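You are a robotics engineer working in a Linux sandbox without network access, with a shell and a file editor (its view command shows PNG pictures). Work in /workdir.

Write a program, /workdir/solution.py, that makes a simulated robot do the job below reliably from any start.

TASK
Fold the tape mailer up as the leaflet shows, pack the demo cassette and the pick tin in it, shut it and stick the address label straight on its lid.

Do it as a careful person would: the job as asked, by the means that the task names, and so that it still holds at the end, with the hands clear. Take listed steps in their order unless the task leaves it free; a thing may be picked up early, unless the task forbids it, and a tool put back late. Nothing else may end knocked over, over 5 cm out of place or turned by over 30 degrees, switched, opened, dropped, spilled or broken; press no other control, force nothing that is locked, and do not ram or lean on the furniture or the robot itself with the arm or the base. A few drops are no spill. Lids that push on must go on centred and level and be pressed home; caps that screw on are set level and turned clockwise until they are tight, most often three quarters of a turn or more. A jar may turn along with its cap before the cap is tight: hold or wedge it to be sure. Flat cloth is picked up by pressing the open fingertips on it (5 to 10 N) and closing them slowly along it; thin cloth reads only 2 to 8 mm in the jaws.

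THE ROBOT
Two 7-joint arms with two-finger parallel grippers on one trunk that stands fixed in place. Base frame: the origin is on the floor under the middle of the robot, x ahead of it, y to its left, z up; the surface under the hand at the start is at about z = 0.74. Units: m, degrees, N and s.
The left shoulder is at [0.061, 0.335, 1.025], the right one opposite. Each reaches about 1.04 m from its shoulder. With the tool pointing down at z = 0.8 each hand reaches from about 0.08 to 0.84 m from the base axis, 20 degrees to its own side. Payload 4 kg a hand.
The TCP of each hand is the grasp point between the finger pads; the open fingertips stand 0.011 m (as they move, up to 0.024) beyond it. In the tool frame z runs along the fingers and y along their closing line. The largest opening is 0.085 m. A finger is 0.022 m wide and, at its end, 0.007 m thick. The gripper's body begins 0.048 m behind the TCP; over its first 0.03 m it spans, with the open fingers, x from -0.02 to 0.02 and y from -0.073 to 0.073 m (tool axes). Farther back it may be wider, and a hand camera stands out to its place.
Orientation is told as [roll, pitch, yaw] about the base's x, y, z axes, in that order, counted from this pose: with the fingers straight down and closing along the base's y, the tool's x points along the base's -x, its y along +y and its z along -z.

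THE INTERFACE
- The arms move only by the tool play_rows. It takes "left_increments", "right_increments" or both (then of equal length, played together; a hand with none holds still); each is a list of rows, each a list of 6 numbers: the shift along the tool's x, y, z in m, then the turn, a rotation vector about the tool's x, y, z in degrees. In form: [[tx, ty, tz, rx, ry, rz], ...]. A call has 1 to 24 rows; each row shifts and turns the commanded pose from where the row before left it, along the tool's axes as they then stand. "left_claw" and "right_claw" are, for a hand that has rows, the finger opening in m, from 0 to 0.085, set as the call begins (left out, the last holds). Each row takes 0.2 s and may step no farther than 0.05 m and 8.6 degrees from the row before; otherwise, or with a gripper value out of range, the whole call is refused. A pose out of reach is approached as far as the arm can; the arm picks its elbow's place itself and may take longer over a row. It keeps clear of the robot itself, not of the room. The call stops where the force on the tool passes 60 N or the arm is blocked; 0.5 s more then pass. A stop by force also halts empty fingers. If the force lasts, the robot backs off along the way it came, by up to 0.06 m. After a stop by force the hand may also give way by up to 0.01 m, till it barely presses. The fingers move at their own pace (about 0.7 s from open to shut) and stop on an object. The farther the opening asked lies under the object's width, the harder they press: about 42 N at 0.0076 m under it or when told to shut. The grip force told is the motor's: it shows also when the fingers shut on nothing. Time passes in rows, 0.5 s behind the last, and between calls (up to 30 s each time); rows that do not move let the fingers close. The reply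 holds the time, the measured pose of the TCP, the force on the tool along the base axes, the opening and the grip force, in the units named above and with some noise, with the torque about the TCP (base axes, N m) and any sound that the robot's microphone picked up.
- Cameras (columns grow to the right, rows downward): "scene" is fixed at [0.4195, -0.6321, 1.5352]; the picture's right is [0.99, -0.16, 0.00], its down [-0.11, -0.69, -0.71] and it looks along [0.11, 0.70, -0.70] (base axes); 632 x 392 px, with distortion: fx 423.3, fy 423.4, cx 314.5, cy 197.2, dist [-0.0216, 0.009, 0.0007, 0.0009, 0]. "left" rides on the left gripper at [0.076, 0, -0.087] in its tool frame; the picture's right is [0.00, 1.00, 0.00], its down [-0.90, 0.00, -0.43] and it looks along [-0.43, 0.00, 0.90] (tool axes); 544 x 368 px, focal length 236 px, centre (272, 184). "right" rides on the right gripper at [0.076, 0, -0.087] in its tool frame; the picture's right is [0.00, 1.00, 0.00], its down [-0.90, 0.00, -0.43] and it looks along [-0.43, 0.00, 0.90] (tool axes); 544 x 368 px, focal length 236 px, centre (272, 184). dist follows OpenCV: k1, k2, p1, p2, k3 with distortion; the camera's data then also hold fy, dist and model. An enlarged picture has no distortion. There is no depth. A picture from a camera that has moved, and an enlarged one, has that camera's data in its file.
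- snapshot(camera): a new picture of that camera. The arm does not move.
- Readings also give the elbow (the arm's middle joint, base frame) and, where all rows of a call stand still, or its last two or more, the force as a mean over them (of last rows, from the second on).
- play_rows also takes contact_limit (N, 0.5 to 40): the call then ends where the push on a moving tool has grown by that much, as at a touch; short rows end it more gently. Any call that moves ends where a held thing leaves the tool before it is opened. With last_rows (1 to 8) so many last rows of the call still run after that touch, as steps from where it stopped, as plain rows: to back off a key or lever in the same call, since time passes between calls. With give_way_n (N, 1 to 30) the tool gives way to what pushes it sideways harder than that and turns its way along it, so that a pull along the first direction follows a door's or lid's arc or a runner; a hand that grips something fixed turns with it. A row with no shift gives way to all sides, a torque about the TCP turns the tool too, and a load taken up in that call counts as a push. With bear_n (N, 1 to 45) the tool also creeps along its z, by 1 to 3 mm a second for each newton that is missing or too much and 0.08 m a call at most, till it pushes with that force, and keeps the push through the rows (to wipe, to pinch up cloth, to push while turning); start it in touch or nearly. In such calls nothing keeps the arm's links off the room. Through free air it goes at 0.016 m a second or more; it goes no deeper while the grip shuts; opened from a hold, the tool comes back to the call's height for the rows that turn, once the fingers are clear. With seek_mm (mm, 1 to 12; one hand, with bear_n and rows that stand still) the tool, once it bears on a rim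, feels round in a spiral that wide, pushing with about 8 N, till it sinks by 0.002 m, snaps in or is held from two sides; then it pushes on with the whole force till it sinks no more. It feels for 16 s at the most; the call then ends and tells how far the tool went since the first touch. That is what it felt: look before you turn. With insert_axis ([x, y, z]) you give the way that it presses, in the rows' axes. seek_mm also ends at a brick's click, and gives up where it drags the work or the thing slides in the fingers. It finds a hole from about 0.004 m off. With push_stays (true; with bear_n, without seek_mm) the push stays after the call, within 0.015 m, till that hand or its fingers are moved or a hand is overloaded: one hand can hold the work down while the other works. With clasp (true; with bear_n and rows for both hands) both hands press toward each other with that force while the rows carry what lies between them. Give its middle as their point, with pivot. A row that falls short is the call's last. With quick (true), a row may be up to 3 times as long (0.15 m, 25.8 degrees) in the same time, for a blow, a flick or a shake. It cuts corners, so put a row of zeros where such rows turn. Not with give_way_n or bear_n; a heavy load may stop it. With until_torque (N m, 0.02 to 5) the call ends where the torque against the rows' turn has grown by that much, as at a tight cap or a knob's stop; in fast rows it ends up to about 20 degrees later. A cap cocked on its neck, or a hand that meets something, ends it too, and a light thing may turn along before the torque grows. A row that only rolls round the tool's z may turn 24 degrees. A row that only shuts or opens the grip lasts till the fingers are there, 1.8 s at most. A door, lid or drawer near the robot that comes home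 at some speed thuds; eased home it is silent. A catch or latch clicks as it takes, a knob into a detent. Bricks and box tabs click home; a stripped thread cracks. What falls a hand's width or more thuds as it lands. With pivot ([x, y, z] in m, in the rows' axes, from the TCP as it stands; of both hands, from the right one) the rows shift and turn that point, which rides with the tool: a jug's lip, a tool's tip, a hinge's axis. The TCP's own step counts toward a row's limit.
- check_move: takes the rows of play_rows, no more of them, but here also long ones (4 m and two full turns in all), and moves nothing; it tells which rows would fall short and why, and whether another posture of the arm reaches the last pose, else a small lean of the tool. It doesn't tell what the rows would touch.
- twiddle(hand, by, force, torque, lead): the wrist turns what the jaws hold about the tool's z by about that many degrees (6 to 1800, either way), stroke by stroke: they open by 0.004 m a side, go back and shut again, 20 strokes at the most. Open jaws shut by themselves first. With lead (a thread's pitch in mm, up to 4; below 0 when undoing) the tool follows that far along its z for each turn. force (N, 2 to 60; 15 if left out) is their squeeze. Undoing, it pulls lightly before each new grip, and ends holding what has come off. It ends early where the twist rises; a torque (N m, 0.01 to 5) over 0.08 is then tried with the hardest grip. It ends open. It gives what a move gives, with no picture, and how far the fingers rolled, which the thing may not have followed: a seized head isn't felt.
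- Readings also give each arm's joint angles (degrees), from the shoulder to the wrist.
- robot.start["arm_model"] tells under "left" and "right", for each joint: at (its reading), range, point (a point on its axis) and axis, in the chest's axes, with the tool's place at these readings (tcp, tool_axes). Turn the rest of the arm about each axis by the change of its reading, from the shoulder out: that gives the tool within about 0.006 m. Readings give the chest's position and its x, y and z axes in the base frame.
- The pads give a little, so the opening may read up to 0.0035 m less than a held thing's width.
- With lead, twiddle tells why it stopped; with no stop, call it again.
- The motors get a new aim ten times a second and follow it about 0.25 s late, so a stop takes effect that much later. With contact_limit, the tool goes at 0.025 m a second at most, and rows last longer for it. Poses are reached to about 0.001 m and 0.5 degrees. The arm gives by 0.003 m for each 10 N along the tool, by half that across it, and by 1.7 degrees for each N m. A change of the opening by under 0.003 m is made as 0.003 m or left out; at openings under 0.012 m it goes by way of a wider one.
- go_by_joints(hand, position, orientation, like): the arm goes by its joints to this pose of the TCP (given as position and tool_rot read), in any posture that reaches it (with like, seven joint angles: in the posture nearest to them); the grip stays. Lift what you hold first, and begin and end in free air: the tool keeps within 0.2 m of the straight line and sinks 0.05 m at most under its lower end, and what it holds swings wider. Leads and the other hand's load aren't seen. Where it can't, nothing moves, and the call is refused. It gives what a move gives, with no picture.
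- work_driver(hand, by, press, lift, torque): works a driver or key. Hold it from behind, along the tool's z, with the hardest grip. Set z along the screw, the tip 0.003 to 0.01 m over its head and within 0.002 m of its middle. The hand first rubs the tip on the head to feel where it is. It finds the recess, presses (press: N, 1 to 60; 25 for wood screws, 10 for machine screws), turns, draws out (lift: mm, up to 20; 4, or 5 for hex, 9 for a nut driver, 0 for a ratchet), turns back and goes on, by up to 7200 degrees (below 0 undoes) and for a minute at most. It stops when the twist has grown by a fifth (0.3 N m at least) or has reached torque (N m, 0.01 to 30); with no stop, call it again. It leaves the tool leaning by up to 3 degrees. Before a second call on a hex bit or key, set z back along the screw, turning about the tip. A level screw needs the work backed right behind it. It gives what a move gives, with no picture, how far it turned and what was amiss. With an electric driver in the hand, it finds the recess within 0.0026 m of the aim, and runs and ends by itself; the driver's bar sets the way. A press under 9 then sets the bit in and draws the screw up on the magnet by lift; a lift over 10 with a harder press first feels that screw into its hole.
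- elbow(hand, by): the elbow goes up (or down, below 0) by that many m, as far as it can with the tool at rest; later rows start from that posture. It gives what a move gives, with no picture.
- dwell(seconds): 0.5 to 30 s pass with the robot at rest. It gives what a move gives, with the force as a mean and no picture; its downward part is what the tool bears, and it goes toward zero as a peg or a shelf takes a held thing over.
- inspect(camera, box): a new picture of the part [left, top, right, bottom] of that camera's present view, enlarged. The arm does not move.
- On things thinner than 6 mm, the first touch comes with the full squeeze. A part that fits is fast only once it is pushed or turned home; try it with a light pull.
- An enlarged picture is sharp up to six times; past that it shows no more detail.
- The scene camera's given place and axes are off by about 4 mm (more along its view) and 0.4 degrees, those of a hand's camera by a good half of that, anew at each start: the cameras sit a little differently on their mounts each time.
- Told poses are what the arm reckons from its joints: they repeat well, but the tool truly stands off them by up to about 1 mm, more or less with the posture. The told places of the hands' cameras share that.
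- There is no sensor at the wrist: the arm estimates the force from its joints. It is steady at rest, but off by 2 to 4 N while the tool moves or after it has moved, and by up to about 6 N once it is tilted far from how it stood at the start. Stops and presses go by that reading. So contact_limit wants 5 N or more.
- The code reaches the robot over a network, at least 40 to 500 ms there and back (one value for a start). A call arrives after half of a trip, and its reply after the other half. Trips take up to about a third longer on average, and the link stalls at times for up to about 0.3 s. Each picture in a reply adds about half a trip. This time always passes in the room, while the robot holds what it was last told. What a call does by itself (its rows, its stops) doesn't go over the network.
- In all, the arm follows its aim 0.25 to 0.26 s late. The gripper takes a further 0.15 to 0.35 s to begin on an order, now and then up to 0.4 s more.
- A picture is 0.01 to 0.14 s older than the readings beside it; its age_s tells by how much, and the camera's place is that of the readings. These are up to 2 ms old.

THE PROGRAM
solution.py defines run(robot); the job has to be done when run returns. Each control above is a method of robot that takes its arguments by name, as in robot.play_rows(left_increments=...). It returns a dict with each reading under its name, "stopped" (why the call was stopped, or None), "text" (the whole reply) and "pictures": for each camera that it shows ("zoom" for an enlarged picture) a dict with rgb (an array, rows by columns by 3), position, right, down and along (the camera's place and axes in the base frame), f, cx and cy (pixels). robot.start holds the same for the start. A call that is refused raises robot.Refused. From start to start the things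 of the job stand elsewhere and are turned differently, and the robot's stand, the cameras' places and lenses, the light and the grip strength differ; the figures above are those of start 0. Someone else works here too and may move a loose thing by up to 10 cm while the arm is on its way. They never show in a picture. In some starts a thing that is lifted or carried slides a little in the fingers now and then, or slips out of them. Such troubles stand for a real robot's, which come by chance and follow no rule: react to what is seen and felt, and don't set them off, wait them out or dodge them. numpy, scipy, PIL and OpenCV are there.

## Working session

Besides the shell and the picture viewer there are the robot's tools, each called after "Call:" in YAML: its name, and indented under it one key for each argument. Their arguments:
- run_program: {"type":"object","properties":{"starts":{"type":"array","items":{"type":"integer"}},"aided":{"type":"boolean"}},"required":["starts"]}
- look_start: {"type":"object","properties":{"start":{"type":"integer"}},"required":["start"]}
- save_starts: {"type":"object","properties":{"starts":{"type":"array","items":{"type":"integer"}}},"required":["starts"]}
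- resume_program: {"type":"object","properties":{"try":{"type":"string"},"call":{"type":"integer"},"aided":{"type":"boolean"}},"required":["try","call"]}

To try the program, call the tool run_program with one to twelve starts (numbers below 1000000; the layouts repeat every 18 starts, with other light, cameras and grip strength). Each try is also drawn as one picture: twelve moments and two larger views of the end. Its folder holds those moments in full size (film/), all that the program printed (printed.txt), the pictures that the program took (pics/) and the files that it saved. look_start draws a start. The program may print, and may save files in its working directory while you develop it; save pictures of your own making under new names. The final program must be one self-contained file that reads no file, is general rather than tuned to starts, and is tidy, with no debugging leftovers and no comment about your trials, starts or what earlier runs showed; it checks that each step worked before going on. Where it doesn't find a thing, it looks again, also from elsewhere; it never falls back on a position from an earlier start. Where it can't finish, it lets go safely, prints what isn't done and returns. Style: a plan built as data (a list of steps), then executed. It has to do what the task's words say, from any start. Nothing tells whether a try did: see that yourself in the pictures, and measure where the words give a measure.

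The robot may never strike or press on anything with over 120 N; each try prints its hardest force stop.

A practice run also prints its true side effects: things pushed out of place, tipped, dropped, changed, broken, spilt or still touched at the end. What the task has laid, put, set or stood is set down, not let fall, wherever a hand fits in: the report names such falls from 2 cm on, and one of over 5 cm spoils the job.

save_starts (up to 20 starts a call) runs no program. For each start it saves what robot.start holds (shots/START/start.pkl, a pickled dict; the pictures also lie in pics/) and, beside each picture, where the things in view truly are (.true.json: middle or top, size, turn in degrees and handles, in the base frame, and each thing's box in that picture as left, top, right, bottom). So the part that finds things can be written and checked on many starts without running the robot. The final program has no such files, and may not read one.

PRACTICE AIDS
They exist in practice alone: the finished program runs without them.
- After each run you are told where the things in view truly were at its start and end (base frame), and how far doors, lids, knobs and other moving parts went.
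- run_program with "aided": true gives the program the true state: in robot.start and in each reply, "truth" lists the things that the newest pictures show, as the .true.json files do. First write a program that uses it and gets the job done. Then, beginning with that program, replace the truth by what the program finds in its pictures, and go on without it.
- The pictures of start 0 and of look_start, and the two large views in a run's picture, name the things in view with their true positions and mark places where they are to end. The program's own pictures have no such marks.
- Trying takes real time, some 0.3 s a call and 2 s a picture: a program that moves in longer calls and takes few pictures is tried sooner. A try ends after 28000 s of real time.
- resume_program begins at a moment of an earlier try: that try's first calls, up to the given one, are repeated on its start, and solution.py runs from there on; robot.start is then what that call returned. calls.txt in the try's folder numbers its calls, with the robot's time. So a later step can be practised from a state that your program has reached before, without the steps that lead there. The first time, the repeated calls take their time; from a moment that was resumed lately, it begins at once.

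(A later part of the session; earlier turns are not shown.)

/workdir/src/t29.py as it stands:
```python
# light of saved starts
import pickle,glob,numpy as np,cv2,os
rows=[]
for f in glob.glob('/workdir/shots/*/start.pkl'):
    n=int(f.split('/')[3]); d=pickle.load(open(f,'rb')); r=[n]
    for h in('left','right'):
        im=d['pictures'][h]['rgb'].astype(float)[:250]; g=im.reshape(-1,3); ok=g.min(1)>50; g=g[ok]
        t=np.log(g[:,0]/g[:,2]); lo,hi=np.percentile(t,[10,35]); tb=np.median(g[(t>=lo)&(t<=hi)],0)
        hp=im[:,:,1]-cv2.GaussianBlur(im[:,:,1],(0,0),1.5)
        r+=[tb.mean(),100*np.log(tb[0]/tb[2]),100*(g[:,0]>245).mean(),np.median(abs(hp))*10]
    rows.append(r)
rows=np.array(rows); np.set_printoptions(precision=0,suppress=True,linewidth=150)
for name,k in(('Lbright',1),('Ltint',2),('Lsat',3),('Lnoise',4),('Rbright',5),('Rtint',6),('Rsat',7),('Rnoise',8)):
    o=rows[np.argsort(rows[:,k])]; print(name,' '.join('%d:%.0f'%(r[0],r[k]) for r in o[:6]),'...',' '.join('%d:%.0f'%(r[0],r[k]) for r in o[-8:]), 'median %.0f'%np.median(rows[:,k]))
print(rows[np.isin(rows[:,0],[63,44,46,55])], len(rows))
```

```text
truly, parts that move: tape mailer left front ear turns from 90 (shut) to 0 (open) degrees: -0 at the start, -25.6 to 155.8 on the way, 89.4 at the end; tape mailer left inner wall turns from 90 (shut) to 0 (open) degrees: -0 at the start, -0 to 138.1 on the way, 85.6 at the end; tape mailer left wall top turns from 90 (shut) to 0 (open) degrees: -0 at the start, -0.1 to 94.9 on the way, 93.6 at the end; tape mailer left outer wall turns from 90 (shut) to 0 (open) degrees: -0 at the start, -1 to 90.5 on the way, 89.5 at the end; tape mailer right inner wall turns from 90 (shut) to 0 (open) degrees: -0 at the start, -0 to 134.6 on the way, 88.2 at the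 end; tape mailer right wall top turns from 90 (shut) to 0 (open) degrees: -0 at the start, -0.1 to 95 on the way, 91 at the end; tape mailer right outer wall turns from 90 (shut) to 0 (open) degrees: -0 at the start, -0.2 to 90.4 on the way, 89.5 at the end; tape mailer front wall turns from 90 (shut) to 0 (open) degrees: 0 at the start, 0 to 145.6 on the way, 89.2 at the end
roll the left side over its ears: the left jaws read 0.0 mm
pack the pick tin: the pick tin was not found
The mailer is folded, packed, shut and labelled.

start 162: the program ran to its end; ended at 759 s after 448 calls; force stops 0; side effects: none; picture: runs/102_start162/film.png
truly, at the start (base frame, m): tape mailer middle [0.487, 0.148, 0.741], turned -158.0 degrees; demo cassette middle [0.633, 0.389, 0.786], turned -42.0 degrees; tape mailer inside top [0.488, 0.145, 0.743], turned -158.0 degrees; pick tin middle [0.587, 0.337, 0.76], turned -42.0 degrees; address label middle [0.499, -0.251, 0.816], turned -122.0 degrees; order board middle [0.613, 0.367, 0.751], turned -42.0 degrees; tape mailer left front ear middle [0.552, 0.256, 0.741], turned to -0.0 degrees (shut 90.0, open 0.0); tape mailer front wall middle [0.458, 0.219, 0.741], turned to 0.0 degrees (shut 90.0, open 0.0); tape mailer right back ear middle [0.421, 0.041, 0.741], turned to 0.0 degrees (shut 90.0, open 0.0); tape mailer right lid wing middle [0.458, -0.027, 0.741], turned to 0.0 degrees (shut 90.0, open 0.0); tape mailer right inner wall middle [0.327, 0.084, 0.741], turned to -0.0 degrees (shut 90.0, open 0.0); tape mailer right wall top middle [0.355, 0.095, 0.741], turned to -0.0 degrees (shut 90.0, open 0.0); tape mailer right outer wall middle [0.384, 0.107, 0.741], turned to -0.0 degrees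 (shut 90.0, open 0.0); tape mailer right front ear middle [0.365, 0.18, 0.741], turned to -0.0 degrees (shut 90.0, open 0.0); tape mailer left outer wall middle [0.589, 0.19, 0.741], turned to -0.0 degrees (shut 90.0, open 0.0); tape mailer back wall middle [0.515, 0.077, 0.741], turned to -0.0 degrees (shut 90.0, open 0.0)
truly, at the end (base frame, m): address label middle [0.504, 0.054, 0.796], turned -82.0 degrees; tape mailer right wall top middle [0.497, 0.116, 0.796], turned to 93.4 degrees (shut 90.0, open 0.0); tape mailer left wall top middle [0.521, -0.042, 0.796], turned to 92.3 degrees (shut 90.0, open 0.0); tape mailer right lid wing middle [0.497, 0.108, 0.774], turned to 88.9 degrees (shut 90.0, open 0.0); tape mailer right outer wall middle [0.496, 0.12, 0.769], turned to 89.5 degrees (shut 90.0, open 0.0); tape mailer left lid wing middle [0.518, -0.035, 0.774], turned to 88.9 degrees (shut 90.0, open 0.0); tape mailer left outer wall middle [0.521, -0.046, 0.769], turned to 89.5 degrees (shut 90.0, open 0.0); tape mailer right inner wall middle [0.497, 0.113, 0.769], turned to 85.8 degrees (shut 90.0, open 0.0); tape mailer left inner wall middle [0.52, -0.038, 0.77], turned to 87.0 degrees (shut 90.0, open 0.0); tape mailer lid middle [0.508, 0.037, 0.794], turned to 91.5 degrees (shut 90.0, open 0.0); label feeder middle [0.545, -0.28, 0.777], turned -122.0 degrees; tape mailer back wall middle [0.461, 0.03, 0.769], turned to 91.3 degrees (shut 90.0, open 0.0); tape mailer tuck flap middle [0.555, 0.044, 0.768], turned to 88.0 degrees (shut 90.0, open 0.0); tape mailer front wall middle [0.558, 0.044, 0.769], turned to 89.2 degrees (shut 90.0, open 0.0); order board middle [0.613, 0.367, 0.751], turned -42.0 degrees
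truly, parts that move: tape mailer left front ear turns from 90 (shut) to 0 (open) degrees: -0 at the start, -24.8 to 159.2 on the way, 89.4 at the end; tape mailer front wall turns from 90 (shut) to 0 (open) degrees: 0 at the start, 0 to 145.3 on the way, 89.2 at the end; tape mailer right back ear turns from 90 (shut) to 0 (open) degrees: 0 at the start, -25 to 156.2 on the way, 89.4 at the end; tape mailer right lid wing turns from 90 (shut) to 0 (open) degrees: 0 at the start, 0 to 151.6 on the way, 88.9 at the end; tape mailer right inner wall turns from 90 (shut) to 0 (open) degrees: -0 at the start, -0 to 128.5 on the way, 85.8 at the end; tape mailer right wall top turns from 90 (shut) to 0 (open) degrees: -0 at the start, -0 to 95.3 on the way, 93.4 at the end; tape mailer right outer wall turns from 90 (shut) to 0 (open) degrees: -0 at the start, -0.2 to 90.4 on the way, 89.5 at the end; tape mailer right front ear turns from 90 (shut) to 0 (open) degrees: -0 at the start, -24.8 to 148.2 on the way, 89.4 at the end
The mailer is folded, packed, shut and labelled.

start 129: the program ran to its end; ended at 888 s after 483 calls; force stops 0; side effects: none; picture: runs/102_start129/film.png
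truly, at the start (base frame, m): tape mailer middle [0.459, -0.061, 0.741], turned -2.0 degrees; demo cassette middle [0.539, 0.252, 0.786], turned 178.0 degrees; tape mailer inside top [0.459, -0.057, 0.743], turned -2.0 degrees; pick tin middle [0.541, 0.322, 0.76], turned 178.0 degrees; address label middle [0.496, -0.426, 0.816], turned -84.0 degrees; tape mailer tuck flap middle [0.466, 0.161, 0.741], turned to -0.0 degrees (shut 90.0, open 0.0); order board middle [0.54, 0.282, 0.751], turned 178.0 degrees; tape mailer lid middle [0.464, 0.09, 0.741], turned to -0.0 degrees (shut 90.0, open 0.0); tape mailer right lid wing middle [0.555, 0.088, 0.741], turned to 0.0 degrees (shut 90.0, open 0.0); tape mailer left lid wing middle [0.372, 0.093, 0.741], turned to 0.0 degrees (shut 90.0, open 0.0); tape mailer back wall middle [0.461, 0.015, 0.741], turned to -0.0 degrees (shut 90.0, open 0.0); tape mailer right back ear middle [0.562, 0.011, 0.741], turned to 0.0 degrees (shut 90.0, open 0.0); tape mailer right front ear middle [0.557, -0.139, 0.741], turned to -0.0 degrees (shut 90.0, open 0.0); tape mailer front wall middle [0.456, -0.137, 0.741], turned to 0.0 degrees (shut 90.0, open 0.0); tape mailer left back ear middle [0.36, 0.017, 0.741], turned to 0.0 degrees (shut 90.0, open 0.0); tape mailer right outer wall middle [0.57, -0.065, 0.741], turned to -0.0 degrees (shut 90.0, open 0.0)
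truly, at the end (base frame, m): address label middle [0.493, -0.067, 0.796], turned -83.0 degrees; tape mailer right wall top middle [0.484, -0.006, 0.797], turned to 90.1 degrees (shut 90.0, open 0.0); tape mailer left wall top middle [0.508, -0.165, 0.796], turned to 92.7 degrees (shut 90.0, open 0.0); tape mailer right lid wing middle [0.484, -0.014, 0.774], turned to 88.9 degrees (shut 90.0, open 0.0); tape mailer right outer wall middle [0.484, -0.003, 0.769], turned to 89.5 degrees (shut 90.0, open 0.0); tape mailer right inner wall middle [0.485, -0.01, 0.77], turned to 89.2 degrees (shut 90.0, open 0.0); tape mailer left lid wing middle [0.506, -0.157, 0.774], turned to 88.9 degrees (shut 90.0, open 0.0); tape mailer left outer wall middle [0.509, -0.168, 0.769], turned to 89.5 degrees (shut 90.0, open 0.0); tape mailer left inner wall middle [0.508, -0.161, 0.769], turned to 86.6 degrees (shut 90.0, open 0.0); tape mailer lid middle [0.496, -0.086, 0.794], turned to 91.5 degrees (shut 90.0, open 0.0); tape mailer back wall middle [0.448, -0.093, 0.769], turned to 91.3 degrees (shut 90.0, open 0.0); label feeder middle [0.551, -0.42, 0.777], turned -84.0 degrees; tape mailer tuck flap middle [0.542, -0.079, 0.768], turned to 88.0 degrees (shut 90.0, open 0.0); tape mailer front wall middle [0.545, -0.078, 0.769], turned to 89.2 degrees (shut 90.0, open 0.0); order board middle [0.54, 0.299, 0.751], turned 178.0 degrees; mailer leaflet middle [0.869, 0.003, 0.873], turned -101.0 degrees
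truly, parts that move: tape mailer tuck flap turns from 90 (shut) to 0 (open) degrees: -0 at the start, -0 to 115.4 on the way, 88 at the end; tape mailer lid turns from 90 (shut) to 0 (open) degrees: -0 at the start, -4.4 to 91.5 on the way, 91.5 at the end; tape mailer right lid wing turns from 90 (shut) to 0 (open) degrees: 0 at the start, 0 to 150.8 on the way, 88.9 at the end; tape mailer left lid wing turns from 90 (shut) to 0 (open) degrees: 0 at the start, 0 to 148.8 on the way, 88.9 at the end; tape mailer back wall turns from 90 (shut) to 0 (open) degrees: -0 at the start, -0 to 146.7 on the way, 91.3 at the end; tape mailer right back ear turns from 90 (shut) to 0 (open) degrees: 0 at the start, -23.8 to 154.3 on the way, 89.4 at the end; tape mailer right front ear turns from 90 (shut) to 0 (open) degrees: -0 at the start, -26.2 to 150.6 on the way, 89.4 at the end; tape mailer front wall turns from 90 (shut) to 0 (open) degrees: 0 at the start, 0 to 145.8 on the way, 89.2 at the end
pack the pick tin: the left jaws read 0.0 mm
The mailer is folded, packed, shut and labelled.

start 188: the program ran to its end; ended at 781 s after 469 calls; force stops 0; side effects: none; picture: runs/102_start188/film.png
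truly, at the start (base frame, m): tape mailer middle [0.634, -0.029, 0.741], turned -89.0 degrees; demo cassette middle [0.735, 0.334, 0.786], turned 46.0 degrees; tape mailer inside top [0.638, -0.029, 0.743], turned -89.0 degrees; pick tin middle [0.785, 0.284, 0.76], turned 46.0 degrees; address label middle [0.589, -0.359, 0.816], turned -82.0 degrees; tape mailer right front ear middle [0.561, -0.131, 0.741], turned to -0.0 degrees (shut 90.0, open 0.0); tape mailer right wall top middle [0.636, -0.171, 0.741], turned to -0.0 degrees (shut 90.0, open 0.0); tape mailer right inner wall middle [0.637, -0.201, 0.741], turned to -0.0 degrees (shut 90.0, open 0.0); tape mailer right outer wall middle [0.636, -0.14, 0.741], turned to -0.0 degrees (shut 90.0, open 0.0); tape mailer front wall middle [0.558, -0.03, 0.741], turned to 0.0 degrees (shut 90.0, open 0.0); label feeder middle [0.644, -0.351, 0.777], turned -82.0 degrees; tape mailer right back ear middle [0.711, -0.129, 0.741], turned to 0.0 degrees (shut 90.0, open 0.0); tape mailer back wall middle [0.711, -0.028, 0.741], turned to -0.0 degrees (shut 90.0, open 0.0); tape mailer left front ear middle [0.558, 0.071, 0.741], turned to -0.0 degrees (shut 90.0, open 0.0); tape mailer right lid wing middle [0.787, -0.119, 0.741], turned to 0.0 degrees (shut 90.0, open 0.0); tape mailer left outer wall middle [0.633, 0.082, 0.741], turned to -0.0 degrees (shut 90.0, open 0.0)
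truly, at the end (base frame, m): address label middle [0.542, -0.007, 0.796], turned -83.0 degrees; tape mailer right wall top middle [0.533, 0.055, 0.796], turned to 92.6 degrees (shut 90.0, open 0.0); tape mailer left wall top middle [0.557, -0.104, 0.796], turned to 92.0 degrees (shut 90.0, open 0.0); tape mailer right lid wing middle [0.533, 0.047, 0.774], turned to 88.9 degrees (shut 90.0, open 0.0); tape mailer right outer wall middle [0.532, 0.058, 0.769], turned to 89.5 degrees (shut 90.0, open 0.0); tape mailer left lid wing middle [0.555, -0.096, 0.774], turned to 88.9 degrees (shut 90.0, open 0.0); tape mailer left outer wall middle [0.558, -0.107, 0.769], turned to 89.5 degrees (shut 90.0, open 0.0); tape mailer right inner wall middle [0.533, 0.051, 0.77], turned to 86.7 degrees (shut 90.0, open 0.0); tape mailer left inner wall middle [0.557, -0.1, 0.77], turned to 87.2 degrees (shut 90.0, open 0.0); tape mailer lid middle [0.545, -0.025, 0.794], turned to 91.5 degrees (shut 90.0, open 0.0); tape mailer back wall middle [0.497, -0.032, 0.769], turned to 91.3 degrees (shut 90.0, open 0.0); tape mailer tuck flap middle [0.591, -0.018, 0.768], turned to 88.0 degrees (shut 90.0, open 0.0); tape mailer front wall middle [0.594, -0.017, 0.769], turned to 89.2 degrees (shut 90.0, open 0.0); label feeder middle [0.644, -0.351, 0.777], turned -82.0 degrees; order board middle [0.757, 0.313, 0.751], turned 46.0 degrees
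truly, parts that move: tape mailer right front ear turns from 90 (shut) to 0 (open) degrees: -0 at the start, -27.9 to 151 on the way, 89.4 at the end; tape mailer right wall top turns from 90 (shut) to 0 (open) degrees: -0 at the start, -0 to 94.9 on the way, 92.6 at the end; tape mailer right inner wall turns from 90 (shut) to 0 (open) degrees: -0 at the start, -0 to 128.7 on the way, 86.7 at the end; tape mailer right outer wall turns from 90 (shut) to 0 (open) degrees: -0 at the start, -0.2 to 90.5 on the way, 89.5 at the end; tape mailer front wall turns from 90 (shut) to 0 (open) degrees: 0 at the start, 0 to 146.9 on the way, 89.2 at the end; tape mailer right back ear turns from 90 (shut) to 0 (open) degrees: 0 at the start, -26.1 to 152.1 on the way, 89.4 at the end; tape mailer back wall turns from 90 (shut) to 0 (open) degrees: -0 at the start, -0 to 147.5 on the way, 91.3 at the end; tape mailer left front ear turns from 90 (shut) to 0 (open) degrees: -0 at the start, -27.9 to 160.1 on the way, 89.4 at the end
The mailer is folded, packed, shut and labelled.

start 180: the program ran to its end; ended at 680 s after 439 calls; force stops 0; side effects: none; picture: runs/102_start180/film.png
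truly, at the start (base frame, m): tape mailer middle [0.487, 0.149, 0.741], turned -158.0 degrees; demo cassette middle [0.633, 0.389, 0.786], turned -42.0 degrees; tape mailer inside top [0.488, 0.145, 0.743], turned -158.0 degrees; pick tin middle [0.587, 0.337, 0.76], turned -42.0 degrees; address label middle [0.499, -0.25, 0.816], turned -122.0 degrees; tape mailer tuck flap middle [0.57, -0.058, 0.741], turned to -0.0 degrees (shut 90.0, open 0.0); tape mailer right lid wing middle [0.458, -0.027, 0.741], turned to 0.0 degrees (shut 90.0, open 0.0); tape mailer lid middle [0.543, 0.008, 0.741], turned to -0.0 degrees (shut 90.0, open 0.0); label feeder middle [0.545, -0.28, 0.777], turned -122.0 degrees; tape mailer left lid wing middle [0.629, 0.043, 0.741], turned to 0.0 degrees (shut 90.0, open 0.0); tape mailer back wall middle [0.515, 0.077, 0.741], turned to -0.0 degrees (shut 90.0, open 0.0); tape mailer right back ear middle [0.421, 0.041, 0.741], turned to 0.0 degrees (shut 90.0, open 0.0); tape mailer left back ear middle [0.608, 0.117, 0.741], turned to 0.0 degrees (shut 90.0, open 0.0); tape mailer front wall middle [0.458, 0.219, 0.741], turned to 0.0 degrees (shut 90.0, open 0.0); tape mailer right outer wall middle [0.384, 0.107, 0.741], turned to -0.0 degrees (shut 90.0, open 0.0); order board middle [0.613, 0.367, 0.751], turned -42.0 degrees
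truly, at the end (base frame, m): address label middle [0.479, 0.055, 0.796], turned -73.0 degrees; tape mailer right wall top middle [0.462, 0.113, 0.796], turned to 91.5 degrees (shut 90.0, open 0.0); tape mailer left wall top middle [0.508, -0.04, 0.796], turned to 92.5 degrees (shut 90.0, open 0.0); tape mailer right lid wing middle [0.463, 0.105, 0.774], turned to 88.9 degrees (shut 90.0, open 0.0); tape mailer right outer wall middle [0.461, 0.116, 0.769], turned to 89.5 degrees (shut 90.0, open 0.0); tape mailer left lid wing middle [0.505, -0.033, 0.774], turned to 88.9 degrees (shut 90.0, open 0.0); tape mailer left outer wall middle [0.509, -0.043, 0.769], turned to 89.5 degrees (shut 90.0, open 0.0); tape mailer right inner wall middle [0.463, 0.11, 0.77], turned to 87.8 degrees (shut 90.0, open 0.0); tape mailer left inner wall middle [0.507, -0.037, 0.77], turned to 86.8 degrees (shut 90.0, open 0.0); tape mailer lid middle [0.485, 0.036, 0.794], turned to 91.5 degrees (shut 90.0, open 0.0); label feeder middle [0.545, -0.28, 0.777], turned -122.0 degrees; tape mailer back wall middle [0.439, 0.022, 0.769], turned to 91.3 degrees (shut 90.0, open 0.0); tape mailer tuck flap middle [0.529, 0.05, 0.768], turned to 88.0 degrees (shut 90.0, open 0.0); tape mailer front wall middle [0.532, 0.051, 0.769], turned to 89.2 degrees (shut 90.0, open 0.0); order board middle [0.613, 0.367, 0.751], turned -42.0 degrees
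truly, parts that move: tape mailer tuck flap turns from 90 (shut) to 0 (open) degrees: -0 at the start, -0 to 117.6 on the way, 88 at the end; tape mailer right lid wing turns from 90 (shut) to 0 (open) degrees: 0 at the start, 0 to 150.8 on the way, 88.9 at the end; tape mailer lid turns from 90 (shut) to 0 (open) degrees: -0 at the start, -4.3 to 91.5 on the way, 91.5 at the end; tape mailer left lid wing turns from 90 (shut) to 0 (open) degrees: 0 at the start, 0 to 151.3 on the way, 88.9 at the end; tape mailer back wall turns from 90 (shut) to 0 (open) degrees: -0 at the start, -0.1 to 146 on the way, 91.3 at the end; tape mailer right back ear turns from 90 (shut) to 0 (open) degrees: 0 at the start, -22 to 148.9 on the way, 89.4 at the end; tape mailer left back ear turns from 90 (shut) to 0 (open) degrees: 0 at the start, -22 to 164.8 on the way, 89.4 at the end; tape mailer front wall turns from 90 (shut) to 0 (open) degrees: 0 at the start, 0 to 146 on the way, 89.2 at the end
The mailer is folded, packed, shut and labelled.

start 139: the program ran to its end; ended at 882 s after 478 calls; force stops 0; side effects: none; picture: runs/102_start139/film.png
truly, at the start (base frame, m): tape mailer middle [0.628, -0.043, 0.741], turned -22.0 degrees; demo cassette middle [0.564, 0.286, 0.786], turned -143.0 degrees; tape mailer inside top [0.629, -0.039, 0.743], turned -22.0 degrees; pick tin middle [0.522, 0.341, 0.76], turned -143.0 degrees; address label middle [0.56, -0.225, 0.816], turned -106.0 degrees; label feeder middle [0.613, -0.241, 0.777], turned -106.0 degrees; tape mailer left front ear middle [0.506, -0.075, 0.741], turned to -0.0 degrees (shut 90.0, open 0.0); tape mailer front wall middle [0.599, -0.114, 0.741], turned to 0.0 degrees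 (shut 90.0, open 0.0); order board middle [0.546, 0.309, 0.751], turned -143.0 degrees; tape mailer left lid wing middle [0.599, 0.132, 0.741], turned to 0.0 degrees (shut 90.0, open 0.0); tape mailer left outer wall middle [0.525, -0.002, 0.741], turned to -0.0 degrees (shut 90.0, open 0.0); tape mailer right front ear middle [0.693, -0.15, 0.741], turned to -0.0 degrees (shut 90.0, open 0.0); tape mailer left wall top middle [0.496, 0.01, 0.741], turned to -0.0 degrees (shut 90.0, open 0.0); tape mailer left back ear middle [0.562, 0.064, 0.741], turned to 0.0 degrees (shut 90.0, open 0.0); tape mailer left inner wall middle [0.468, 0.021, 0.741], turned to -0.0 degrees (shut 90.0, open 0.0); tape mailer right outer wall middle [0.731, -0.084, 0.741], turned to -0.0 degrees (shut 90.0, open 0.0)
truly, at the end (base frame, m): address label middle [0.493, -0.017, 0.796], turned -82.0 degrees; tape mailer right wall top middle [0.486, 0.044, 0.796], turned to 93.5 degrees (shut 90.0, open 0.0); tape mailer left wall top middle [0.509, -0.115, 0.796], turned to 93.2 degrees (shut 90.0, open 0.0); tape mailer right lid wing middle [0.486, 0.036, 0.774], turned to 88.9 degrees (shut 90.0, open 0.0); tape mailer right outer wall middle [0.485, 0.047, 0.769], turned to 89.5 degrees (shut 90.0, open 0.0); tape mailer left lid wing middle [0.507, -0.107, 0.774], turned to 88.9 degrees (shut 90.0, open 0.0); tape mailer right inner wall middle [0.486, 0.04, 0.769], turned to 85.7 degrees (shut 90.0, open 0.0); tape mailer left outer wall middle [0.51, -0.118, 0.769], turned to 89.5 degrees (shut 90.0, open 0.0); tape mailer left inner wall middle [0.509, -0.111, 0.769], turned to 86.0 degrees (shut 90.0, open 0.0); label feeder middle [0.613, -0.241, 0.777], turned -106.0 degrees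; tape mailer lid middle [0.497, -0.035, 0.794], turned to 91.5 degrees (shut 90.0, open 0.0); tape mailer back wall middle [0.45, -0.042, 0.769], turned to 91.3 degrees (shut 90.0, open 0.0); tape mailer tuck flap middle [0.543, -0.028, 0.768], turned to 88.0 degrees (shut 90.0, open 0.0); tape mailer front wall middle [0.546, -0.028, 0.769], turned to 89.2 degrees (shut 90.0, open 0.0); order board middle [0.546, 0.309, 0.751], turned -143.0 degrees
truly, parts that move: tape mailer left front ear turns from 90 (shut) to 0 (open) degrees: -0 at the start, -25.2 to 158.9 on the way, 89.4 at the end; tape mailer front wall turns from 90 (shut) to 0 (open) degrees: 0 at the start, 0 to 145.4 on the way, 89.2 at the end; tape mailer left lid wing turns from 90 (shut) to 0 (open) degrees: 0 at the start, 0 to 147.8 on the way, 88.9 at the end; tape mailer left outer wall turns from 90 (shut) to 0 (open) degrees: -0 at the start, -0.6 to 90.5 on the way, 89.5 at the end; tape mailer right front ear turns from 90 (shut) to 0 (open) degrees: -0 at the start, -25.2 to 146.1 on the way, 89.4 at the end; tape mailer left wall top turns from 90 (shut) to 0 (open) degrees: -0 at the start, -0 to 94.6 on the way, 93.2 at the end; tape mailer left back ear turns from 90 (shut) to 0 (open) degrees: 0 at the start, -20.9 to 162.1 on the way, 89.4 at the end; tape mailer left inner wall turns from 90 (shut) to 0 (open) degrees: -0 at the start, -0 to 138 on the way, 86 at the end
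The mailer is folded, packed, shut and labelled.

start 123: the program ran to its end; ended at 758 s after 451 calls; force stops 0; side effects: none; picture: runs/102_start123/film.png
truly, at the start (base frame, m): tape mailer middle [0.524, 0.007, 0.741], turned -16.0 degrees; demo cassette middle [0.5, 0.369, 0.786], turned 5.0 degrees; tape mailer inside top [0.525, 0.011, 0.743], turned -16.0 degrees; pick tin middle [0.505, 0.299, 0.76], turned 5.0 degrees; address label middle [0.479, -0.347, 0.816], turned -90.0 degrees; order board middle [0.502, 0.339, 0.751], turned 5.0 degrees; tape mailer front wall middle [0.503, -0.066, 0.741], turned to 0.0 degrees (shut 90.0, open 0.0); tape mailer right front ear middle [0.6, -0.093, 0.741], turned to -0.0 degrees (shut 90.0, open 0.0); tape mailer tuck flap middle [0.586, 0.221, 0.741], turned to -0.0 degrees (shut 90.0, open 0.0); tape mailer left lid wing middle [0.478, 0.179, 0.741], turned to 0.0 degrees (shut 90.0, open 0.0); tape mailer right outer wall middle [0.631, -0.024, 0.741], turned to -0.0 degrees (shut 90.0, open 0.0); tape mailer left front ear middle [0.406, -0.037, 0.741], turned to -0.0 degrees (shut 90.0, open 0.0); label feeder middle [0.534, -0.347, 0.777], turned -90.0 degrees; tape mailer right wall top middle [0.66, -0.032, 0.741], turned to -0.0 degrees (shut 90.0, open 0.0); tape mailer lid middle [0.566, 0.153, 0.741], turned to -0.0 degrees (shut 90.0, open 0.0); tape mailer right inner wall middle [0.689, -0.041, 0.741], turned to -0.0 degrees (shut 90.0, open 0.0)
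truly, at the end (base frame, m): address label middle [0.515, 0.006, 0.796], turned -82.0 degrees; tape mailer right wall top middle [0.508, 0.067, 0.796], turned to 90.6 degrees (shut 90.0, open 0.0); tape mailer left wall top middle [0.532, -0.092, 0.796], turned to 92.3 degrees (shut 90.0, open 0.0); tape mailer right lid wing middle [0.508, 0.059, 0.774], turned to 88.9 degrees (shut 90.0, open 0.0); tape mailer right outer wall middle [0.507, 0.07, 0.769], turned to 89.5 degrees (shut 90.0, open 0.0); tape mailer left lid wing middle [0.529, -0.084, 0.774], turned to 88.9 degrees (shut 90.0, open 0.0); tape mailer left outer wall middle [0.532, -0.095, 0.769], turned to 89.5 degrees (shut 90.0, open 0.0); tape mailer right inner wall middle [0.508, 0.063, 0.77], turned to 88.7 degrees (shut 90.0, open 0.0); tape mailer left inner wall middle [0.531, -0.088, 0.77], turned to 86.9 degrees (shut 90.0, open 0.0); tape mailer lid middle [0.519, -0.013, 0.794], turned to 91.5 degrees (shut 90.0, open 0.0); label feeder middle [0.534, -0.347, 0.777], turned -90.0 degrees; tape mailer back wall middle [0.472, -0.02, 0.769], turned to 91.3 degrees (shut 90.0, open 0.0); tape mailer tuck flap middle [0.565, -0.006, 0.768], turned to 88.0 degrees (shut 90.0, open 0.0); tape mailer front wall middle [0.568, -0.005, 0.769], turned to 89.2 degrees (shut 90.0, open 0.0); order board middle [0.502, 0.339, 0.751], turned 5.0 degrees; mailer leaflet middle [0.942, -0.03, 0.873], turned -93.0 degrees
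truly, parts that move: tape mailer front wall turns from 90 (shut) to 0 (open) degrees: 0 at the start, 0 to 145.4 on the way, 89.2 at the end; tape mailer right front ear turns from 90 (shut) to 0 (open) degrees: -0 at the start, -25.3 to 151.5 on the way, 89.4 at the end; tape mailer tuck flap turns from 90 (shut) to 0 (open) degrees: -0 at the start, -0 to 116.4 on the way, 88 at the end; tape mailer left lid wing turns from 90 (shut) to 0 (open) degrees: 0 at the start, 0 to 152.1 on the way, 88.9 at the end; tape mailer right outer wall turns from 90 (shut) to 0 (open) degrees: -0 at the start, -0.2 to 90.6 on the way, 89.5 at the end; tape mailer left front ear turns from 90 (shut) to 0 (open) degrees: -0 at the start, -25.3 to 157.3 on the way, 89.4 at the end; tape mailer right wall top turns from 90 (shut) to 0 (open) degrees: -0 at the start, -0.1 to 94.7 on the way, 90.6 at the end; tape mailer lid turns from 90 (shut) to 0 (open) degrees: -0 at the start, -4 to 91.5 on the way, 91.5 at the end
The mailer is folded, packed, shut and labelled.

start 154: the program ran to its end; ended at 937 s after 468 calls; force stops 0; side effects: none; picture: runs/102_start154/film.png
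truly, at the start (base frame, m): tape mailer middle [0.61, 0.083, 0.741], turned -29.0 degrees; demo cassette middle [0.588, 0.497, 0.786], turned 75.0 degrees; tape mailer inside top [0.612, 0.087, 0.743], turned -29.0 degrees; pick tin middle [0.655, 0.478, 0.76], turned 75.0 degrees; address label middle [0.63, -0.231, 0.816], turned -75.0 degrees; tape mailer front wall middle [0.573, 0.017, 0.741], turned to 0.0 degrees (shut 90.0, open 0.0); label feeder middle [0.683, -0.217, 0.777], turned -75.0 degrees; tape mailer right front ear middle [0.662, -0.031, 0.741], turned to -0.0 degrees (shut 90.0, open 0.0); tape mailer left front ear middle [0.485, 0.067, 0.741], turned to -0.0 degrees (shut 90.0, open 0.0); tape mailer right outer wall middle [0.707, 0.029, 0.741], turned to -0.0 degrees (shut 90.0, open 0.0); tape mailer right wall top middle [0.734, 0.014, 0.741], turned to -0.0 degrees (shut 90.0, open 0.0); tape mailer left outer wall middle [0.513, 0.137, 0.741], turned to -0.0 degrees (shut 90.0, open 0.0); order board middle [0.617, 0.489, 0.751], turned 75.0 degrees; tape mailer right inner wall middle [0.76, 0.0, 0.741], turned to -0.0 degrees (shut 90.0, open 0.0); tape mailer left wall top middle [0.486, 0.152, 0.741], turned to -0.0 degrees (shut 90.0, open 0.0); tape mailer back wall middle [0.647, 0.15, 0.741], turned to -0.0 degrees (shut 90.0, open 0.0)
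truly, at the end (base frame, m): address label middle [0.543, 0.032, 0.796], turned -90.0 degrees; tape mailer left wall top middle [0.545, -0.068, 0.796], turned to 92.3 degrees (shut 90.0, open 0.0); tape mailer right wall top middle [0.542, 0.093, 0.796], turned to 92.2 degrees (shut 90.0, open 0.0); tape mailer left lid wing middle [0.544, -0.06, 0.774], turned to 88.9 degrees (shut 90.0, open 0.0); tape mailer left outer wall middle [0.545, -0.071, 0.769], turned to 89.5 degrees (shut 90.0, open 0.0); tape mailer right lid wing middle [0.541, 0.085, 0.774], turned to 88.9 degrees (shut 90.0, open 0.0); tape mailer right outer wall middle [0.542, 0.096, 0.769], turned to 89.5 degrees (shut 90.0, open 0.0); tape mailer left inner wall middle [0.545, -0.064, 0.77], turned to 86.9 degrees (shut 90.0, open 0.0); tape mailer right inner wall middle [0.542, 0.089, 0.77], turned to 87.1 degrees (shut 90.0, open 0.0); tape mailer lid middle [0.543, 0.013, 0.794], turned to 91.5 degrees (shut 90.0, open 0.0); label feeder middle [0.683, -0.217, 0.777], turned -75.0 degrees; tape mailer back wall middle [0.495, 0.012, 0.769], turned to 91.3 degrees (shut 90.0, open 0.0); tape mailer tuck flap middle [0.59, 0.014, 0.768], turned to 88.0 degrees (shut 90.0, open 0.0); tape mailer front wall middle [0.593, 0.014, 0.769], turned to 89.2 degrees (shut 90.0, open 0.0); order board middle [0.617, 0.489, 0.751], turned 75.0 degrees
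truly, parts that move: tape mailer front wall turns from 90 (shut) to 0 (open) degrees: 0 at the start, 0 to 142.7 on the way, 89.2 at the end; tape mailer right front ear turns from 90 (shut) to 0 (open) degrees: -0 at the start, -17.7 to 149.5 on the way, 89.4 at the end; tape mailer left front ear turns from 90 (shut) to 0 (open) degrees: -0 at the start, -17.7 to 160.6 on the way, 89.4 at the end; tape mailer right outer wall turns from 90 (shut) to 0 (open) degrees: -0 at the start, -0.2 to 90.5 on the way, 89.5 at the end; tape mailer right wall top turns from 90 (shut) to 0 (open) degrees: -0 at the start, -0.1 to 94.6 on the way, 92.2 at the end; tape mailer left outer wall turns from 90 (shut) to 0 (open) degrees: -0 at the start, -1.4 to 90.5 on the way, 89.5 at the end; tape mailer right inner wall turns from 90 (shut) to 0 (open) degrees: -0 at the start, -0.1 to 127.9 on the way, 87.1 at the end; tape mailer left wall top turns from 90 (shut) to 0 (open) degrees: -0 at the start, -0 to 93.7 on the way, 92.3 at the end
The mailer is folded, packed, shut and labelled.

start 182: the program ran to its end; ended at 700 s after 449 calls; force stops 0; side effects: none; picture: runs/102_start182/film.png
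truly, at the start (base frame, m): tape mailer middle [0.472, 0.202, 0.742], turned -119.0 degrees; demo cassette middle [0.554, 0.484, 0.786], turned -57.0 degrees; tape mailer inside top [0.475, 0.2, 0.743], turned -119.0 degrees; pick tin middle [0.496, 0.445, 0.76], turned -57.0 degrees; address label middle [0.497, -0.214, 0.816], turned -98.0 degrees; tape mailer right inner wall middle [0.388, 0.052, 0.742], turned to -0.0 degrees (shut 90.0, open 0.0); tape mailer right wall top middle [0.403, 0.078, 0.742], turned to -0.0 degrees (shut 90.0, open 0.0); tape mailer right outer wall middle [0.418, 0.105, 0.742], turned to -0.0 degrees (shut 90.0, open 0.0); tape mailer right back ear middle [0.488, 0.077, 0.742], turned to -0.0 degrees (shut 90.0, open 0.0); tape mailer right front ear middle [0.357, 0.15, 0.742], turned to 0.0 degrees (shut 90.0, open 0.0); tape mailer right lid wing middle [0.559, 0.048, 0.742], turned to 0.0 degrees (shut 90.0, open 0.0); tape mailer back wall middle [0.539, 0.165, 0.742], turned to -0.0 degrees (shut 90.0, open 0.0); tape mailer front wall middle [0.405, 0.239, 0.742], turned to 0.0 degrees (shut 90.0, open 0.0); tape mailer left front ear middle [0.455, 0.327, 0.742], turned to -0.0 degrees (shut 90.0, open 0.0); order board middle [0.529, 0.467, 0.752], turned -57.0 degrees; tape mailer left wall top middle [0.54, 0.326, 0.742], turned to -0.0 degrees (shut 90.0, open 0.0)
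truly, at the end (base frame, m): address label middle [0.452, 0.125, 0.796], turned -75.0 degrees; tape mailer left wall top middle [0.48, 0.028, 0.796], turned to 91.2 degrees (shut 90.0, open 0.0); tape mailer right wall top middle [0.436, 0.182, 0.796], turned to 92.2 degrees (shut 90.0, open 0.0); tape mailer left lid wing middle [0.477, 0.035, 0.774], turned to 88.9 degrees (shut 90.0, open 0.0); tape mailer left outer wall middle [0.481, 0.025, 0.769], turned to 89.5 degrees (shut 90.0, open 0.0); tape mailer right lid wing middle [0.437, 0.175, 0.774], turned to 88.9 degrees (shut 90.0, open 0.0); tape mailer right outer wall middle [0.435, 0.186, 0.769], turned to 89.5 degrees (shut 90.0, open 0.0); tape mailer left inner wall middle [0.479, 0.032, 0.77], turned to 88.1 degrees (shut 90.0, open 0.0); tape mailer right inner wall middle [0.437, 0.179, 0.77], turned to 87.0 degrees (shut 90.0, open 0.0); tape mailer lid middle [0.458, 0.105, 0.794], turned to 91.5 degrees (shut 90.0, open 0.0); tape mailer back wall middle [0.411, 0.092, 0.769], turned to 91.3 degrees (shut 90.0, open 0.0); tape mailer tuck flap middle [0.503, 0.118, 0.768], turned to 88.0 degrees (shut 90.0, open 0.0); tape mailer front wall middle [0.506, 0.119, 0.769], turned to 89.2 degrees (shut 90.0, open 0.0); label feeder middle [0.552, -0.222, 0.777], turned -98.0 degrees; order board middle [0.53, 0.467, 0.751], turned -56.0 degrees
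truly, parts that move: tape mailer right inner wall turns from 90 (shut) to 0 (open) degrees: -0 at the start, -0 to 137.5 on the way, 87 at the end; tape mailer right wall top turns from 90 (shut) to 0 (open) degrees: -0 at the start, -1.9 to 95 on the way, 92.2 at the end; tape mailer right outer wall turns from 90 (shut) to 0 (open) degrees: -0 at the start, -0.1 to 90.7 on the way, 89.5 at the end; tape mailer right back ear turns from 90 (shut) to 0 (open) degrees: -0 at the start, -23.7 to 150.6 on the way, 89.4 at the end; tape mailer right front ear turns from 90 (shut) to 0 (open) degrees: 0 at the start, -27.1 to 151 on the way, 89.4 at the end; tape mailer right lid wing turns from 90 (shut) to 0 (open) degrees: 0 at the start, 0 to 146.7 on the way, 88.9 at the end; tape mailer back wall turns from 90 (shut) to 0 (open) degrees: -0 at the start, -0 to 146.7 on the way, 91.3 at the end; tape mailer front wall turns from 90 (shut) to 0 (open) degrees: 0 at the start, 0 to 146.1 on the way, 89.2 at the end
The mailer is folded, packed, shut and labelled.

start 134: the program ran to its end; ended at 832 s after 476 calls; force stops 0; side effects: none; picture: runs/102_start134/film.png
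truly, at the start (base frame, m): tape mailer middle [0.634, -0.029, 0.741], turned -89.0 degrees; demo cassette middle [0.735, 0.334, 0.786], turned 46.0 degrees; tape mailer inside top [0.638, -0.029, 0.743], turned -89.0 degrees; pick tin middle [0.785, 0.285, 0.76], turned 46.0 degrees; address label middle [0.59, -0.359, 0.816], turned -82.0 degrees; tape mailer right front ear middle [0.561, -0.131, 0.741], turned to -0.0 degrees (shut 90.0, open 0.0); tape mailer right inner wall middle [0.637, -0.201, 0.741], turned to -0.0 degrees (shut 90.0, open 0.0); tape mailer right wall top middle [0.636, -0.171, 0.741], turned to -0.0 degrees (shut 90.0, open 0.0); tape mailer right outer wall middle [0.636, -0.14, 0.741], turned to -0.0 degrees (shut 90.0, open 0.0); label feeder middle [0.644, -0.351, 0.777], turned -82.0 degrees; tape mailer front wall middle [0.558, -0.03, 0.741], turned to 0.0 degrees (shut 90.0, open 0.0); tape mailer left inner wall middle [0.632, 0.143, 0.741], turned to -0.0 degrees (shut 90.0, open 0.0); tape mailer right back ear middle [0.711, -0.129, 0.741], turned to 0.0 degrees (shut 90.0, open 0.0); tape mailer left wall top middle [0.632, 0.113, 0.741], turned to -0.0 degrees (shut 90.0, open 0.0); tape mailer left front ear middle [0.558, 0.071, 0.741], turned to -0.0 degrees (shut 90.0, open 0.0); tape mailer left outer wall middle [0.633, 0.082, 0.741], turned to -0.0 degrees (shut 90.0, open 0.0)
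truly, at the end (base frame, m): address label middle [0.548, 0.006, 0.796], turned -90.0 degrees; tape mailer right wall top middle [0.544, 0.068, 0.796], turned to 92.5 degrees (shut 90.0, open 0.0); tape mailer left wall top middle [0.55, -0.092, 0.797], turned to 88.3 degrees (shut 90.0, open 0.0); tape mailer right lid wing middle [0.544, 0.06, 0.774], turned to 88.9 degrees (shut 90.0, open 0.0); tape mailer right outer wall middle [0.544, 0.072, 0.769], turned to 89.5 degrees (shut 90.0, open 0.0); tape mailer left lid wing middle [0.549, -0.084, 0.774], turned to 88.9 degrees (shut 90.0, open 0.0); tape mailer left outer wall middle [0.55, -0.095, 0.769], turned to 89.5 degrees (shut 90.0, open 0.0); tape mailer right inner wall middle [0.545, 0.064, 0.77], turned to 86.7 degrees (shut 90.0, open 0.0); tape mailer left inner wall middle [0.55, -0.088, 0.77], turned to 91.0 degrees (shut 90.0, open 0.0); tape mailer lid middle [0.547, -0.012, 0.794], turned to 91.5 degrees (shut 90.0, open 0.0); tape mailer back wall middle [0.499, -0.014, 0.769], turned to 91.3 degrees (shut 90.0, open 0.0); tape mailer tuck flap middle [0.594, -0.01, 0.768], turned to 88.0 degrees (shut 90.0, open 0.0); tape mailer front wall middle [0.597, -0.01, 0.769], turned to 89.2 degrees (shut 90.0, open 0.0); label feeder middle [0.644, -0.351, 0.777], turned -82.0 degrees; order board middle [0.757, 0.313, 0.751], turned 46.0 degrees
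truly, parts that move: tape mailer right front ear turns from 90 (shut) to 0 (open) degrees: -0 at the start, -22.8 to 150 on the way, 89.4 at the end; tape mailer right inner wall turns from 90 (shut) to 0 (open) degrees: -0 at the start, -0 to 137 on the way, 86.7 at the end; tape mailer right wall top turns from 90 (shut) to 0 (open) degrees: -0 at the start, -0.1 to 94.6 on the way, 92.5 at the end; tape mailer right outer wall turns from 90 (shut) to 0 (open) degrees: -0 at the start, -0.1 to 90.8 on the way, 89.5 at the end; tape mailer front wall turns from 90 (shut) to 0 (open) degrees: 0 at the start, 0 to 144.5 on the way, 89.2 at the end; tape mailer left inner wall turns from 90 (shut) to 0 (open) degrees: -0 at the start, -0 to 138 on the way, 91 at the end; tape mailer right back ear turns from 90 (shut) to 0 (open) degrees: 0 at the start, -22.1 to 155.4 on the way, 89.4 at the end; tape mailer left wall top turns from 90 (shut) to 0 (open) degrees: -0 at the start, -0.1 to 89.8 on the way, 88.3 at the end
The mailer is folded, packed, shut and labelled.
```

```bash
cd /workdir
cp src/all.py dev/all_102.py; for s in 138 115 129 131; do dev/S 102 $s | sed -e 's/| ELBOW[^|]*None//g' -e 's/| ELBOW[^|<]*//g' | cut -c1-420; done
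```

```text
== 102_start138
0@0 find-tin 0.42  [1.6 1.8 0.9] 0.6 find-cassette 0.51  [6.1 0.3 0.9] 0.9 find-label 0.70  [0.4 0.6 1.3] -0.4
1@15 COST0.7 <q0.64 front=59/38>
2@37
3@55 >[628, -24, 82] <back=34 lid=-1/1 tuck=24/22>
4@94 <lid=1/1 tuck=26/26>
5@109 >[544, -84, 114] <back=72>
6@138 left-tool click <Louter=90/90>
7@185 >[400, 72, 98]  !206 left hand out of reach, approached as far as the arm can: row 1
8@226  !234 left hand out of reach, approached as far as the arm can: row 1 left-tool click <Router=90/90>
9@279 >[460, -12, 90] find-cassette 0.69  [6.2 -0.4 0.9] 0.4
10@310 find-tin 0.36  [-48.7 4.9 1.] -85.5 find-tin 0.21  [12. 31.3 1.] 2.6 | PRINT pack the pick tin: the pick tin was not found find-tin 0.32  [-48.3 4.1 1.] -84.7 find-tin 0.24  [11. 30.1 1.] 2.0 | PRINT pack the pick tin: the pick tin was not found find-tin 0.36  [-48.8 4.1 1.] -88.4 find-tin 0.18  [2.2 31.7 1.] 0.1 | PRINT pack the pick tin: the pick tin was not found | PRINT Gave up (it did not work in 3 attemp
== 102_start115
0@0 find-tin 0.50  [-0.7 2.3 0.5] -0.6 find-cassette 0.74  [7. 1.1 0.6] -0.5 find-label 0.74  [1.1 0.8 1.] -0.0
1@15 COST2.9 <front=38/38>
2@37 COST3.1
3@55 >[616, 84, 106] <back=33 lid=0/1 tuck=20/22>
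4@94 <lid=2/1 tuck=25/26>
5@109 >[412, 48, 74]
6@138 | PRINT roll the left side over its ears: the left jaws read 0.0 mm <Louter=-3> left-tool click <Louter=90/90>
7@212 >[400, 144, 90]  !233 left hand out of reach, approached as far as the arm can: row 1
8@253  !261 left hand out of reach, approached as far as the arm can: row 1 left-tool click <Router=90/90>
9@306 find-cassette 0.84  [5. 1.4 1.5] -0.4
10@324 find-tin 0.73  [1.1 2. 1.5] -0.1 find-tin 0.24  [56.2 -264.3 -7.5] -25.0 find-tin 0.38  [246.6 -101.2 -7.5] -81.3 | PRINT pack the pick tin: the pick tin was not found
11@352  !360 right hand out of reach, approached as far as the arm can: row 1 <Lwing=87/83>
12@376 >[508, 60, 98] <Lwing=87/83> <Lwing=87/83 Rwing=89/87>
13@412 <tuck=62/62 Lwing=87/83>
14@435 <lid=90 tuck=88>
15@463 find-label 0.88  [1.1 0.9 0.] 0.2 | PRINT The mailer is folded, packed, shut and labelled. | END call 491 real 2169
== 102_start129
0@0 find-tin 0.39  [-0.1 -2.3 1.2] 0.8 find-cassette 0.51  [-4.8 -0.7 1.] 0.3 find-label 0.56  [-0.3 0.4 0.6] -0.5
1@15 COST0.7 <front=37/38>
2@37 COST0.7
3@55 >[604, -72, 98] <back=34 lid=-0/1 tuck=21/22>
4@93 <lid=1/1 tuck=25/25>
5@108 >[436, -60, 90]
6@137 left-tool click <Louter=89/90>
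7@184  !192 left hand out of reach, approached as far as the arm can: row 1
8@212  !220 left hand out of reach, approached as far as the arm can: row 1 left-tool click <Router=90/90>
9@266 find-cassette 0.78  [-5.1 -0.2 1.1] -0.0
10@284 find-tin 0.79  [0.5 1.2 1.2] 0.7 | top#25 0.01 [-2.1 -1.5 0.] 9.8 find-tin 0.69  [0.3 2.6 1.2] -0.1 find-tin 0.69  [-0. 1.1 1.2] 1.3 left-tool | PRINT pack the pick tin: the left jaws read 0.0 mm find-tin 0.67  [-0.3 0.8 1.2] 0.6 find-tin 0.72  [-0.1 1. 1.2] 1.2
11@343 >[496, -84, 98] <Lwing=88/86>
12@379 <Lwing=89/86 Rwing=88/85>
13@402 <tuck=63/65 Lwing=89/86 Rwing=88/85>
14@425 left-tool <lid=87 tuck=88>
15@455 find-label 0.80  [-0.3 0.7 1.9] -0.4 | PRINT The mailer is folded, packed, shut and labelled. | END call 483 real 2127
== 102_start131
0@0 find-tin 0.39  [-0.7 -1.7 -0.2] 1.0 find-cassette 0.73  [-4.3 0.1 -0.2] 0.2 find-label 0.66  [1.2 -0.4 -1.3] 0.4
1@15 COST2.9 <front=39/38>
2@37 COST3.0
3@55 >[652, 108, 90] <back=34 lid=-2/1 tuck=24/22>
4@94 <lid=2/2 tuck=25/26>
5@109 >[412, 48, 82]
6@138 left-tool click <q0.67 Louter=89/90>
7@185 >[412, 120, 90]  !206 left hand out of reach, approached as far as the arm can: row 1
8@226  !234 left hand out of reach, approached as far as the arm can: row 1 left-tool click <Router=88/90>
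9@276 find-cassette 0.83  [-4.8 -0.1 -0.2] 0.2
10@295 >[508, 48, 98] find-tin 0.40  [-0.2 1.2 -0.1] 0.8
11@325  !333 right hand out of reach, approached as far as the arm can: row 1 <Lwing=84/85>
12@349 <Rwing=87/84>
13@372 <tuck=64/64 Rwing=87/84>
14@395 left-tool <lid=90 tuck=88 Lwing=85/89>
15@425 find-label 0.88  [0.5 -0.3 -0.1] 0.4 COST2.1 <Lwing=85/89> | PRINT The mailer is folded, packed, shut and labelled. | END call 453 real 2067
```

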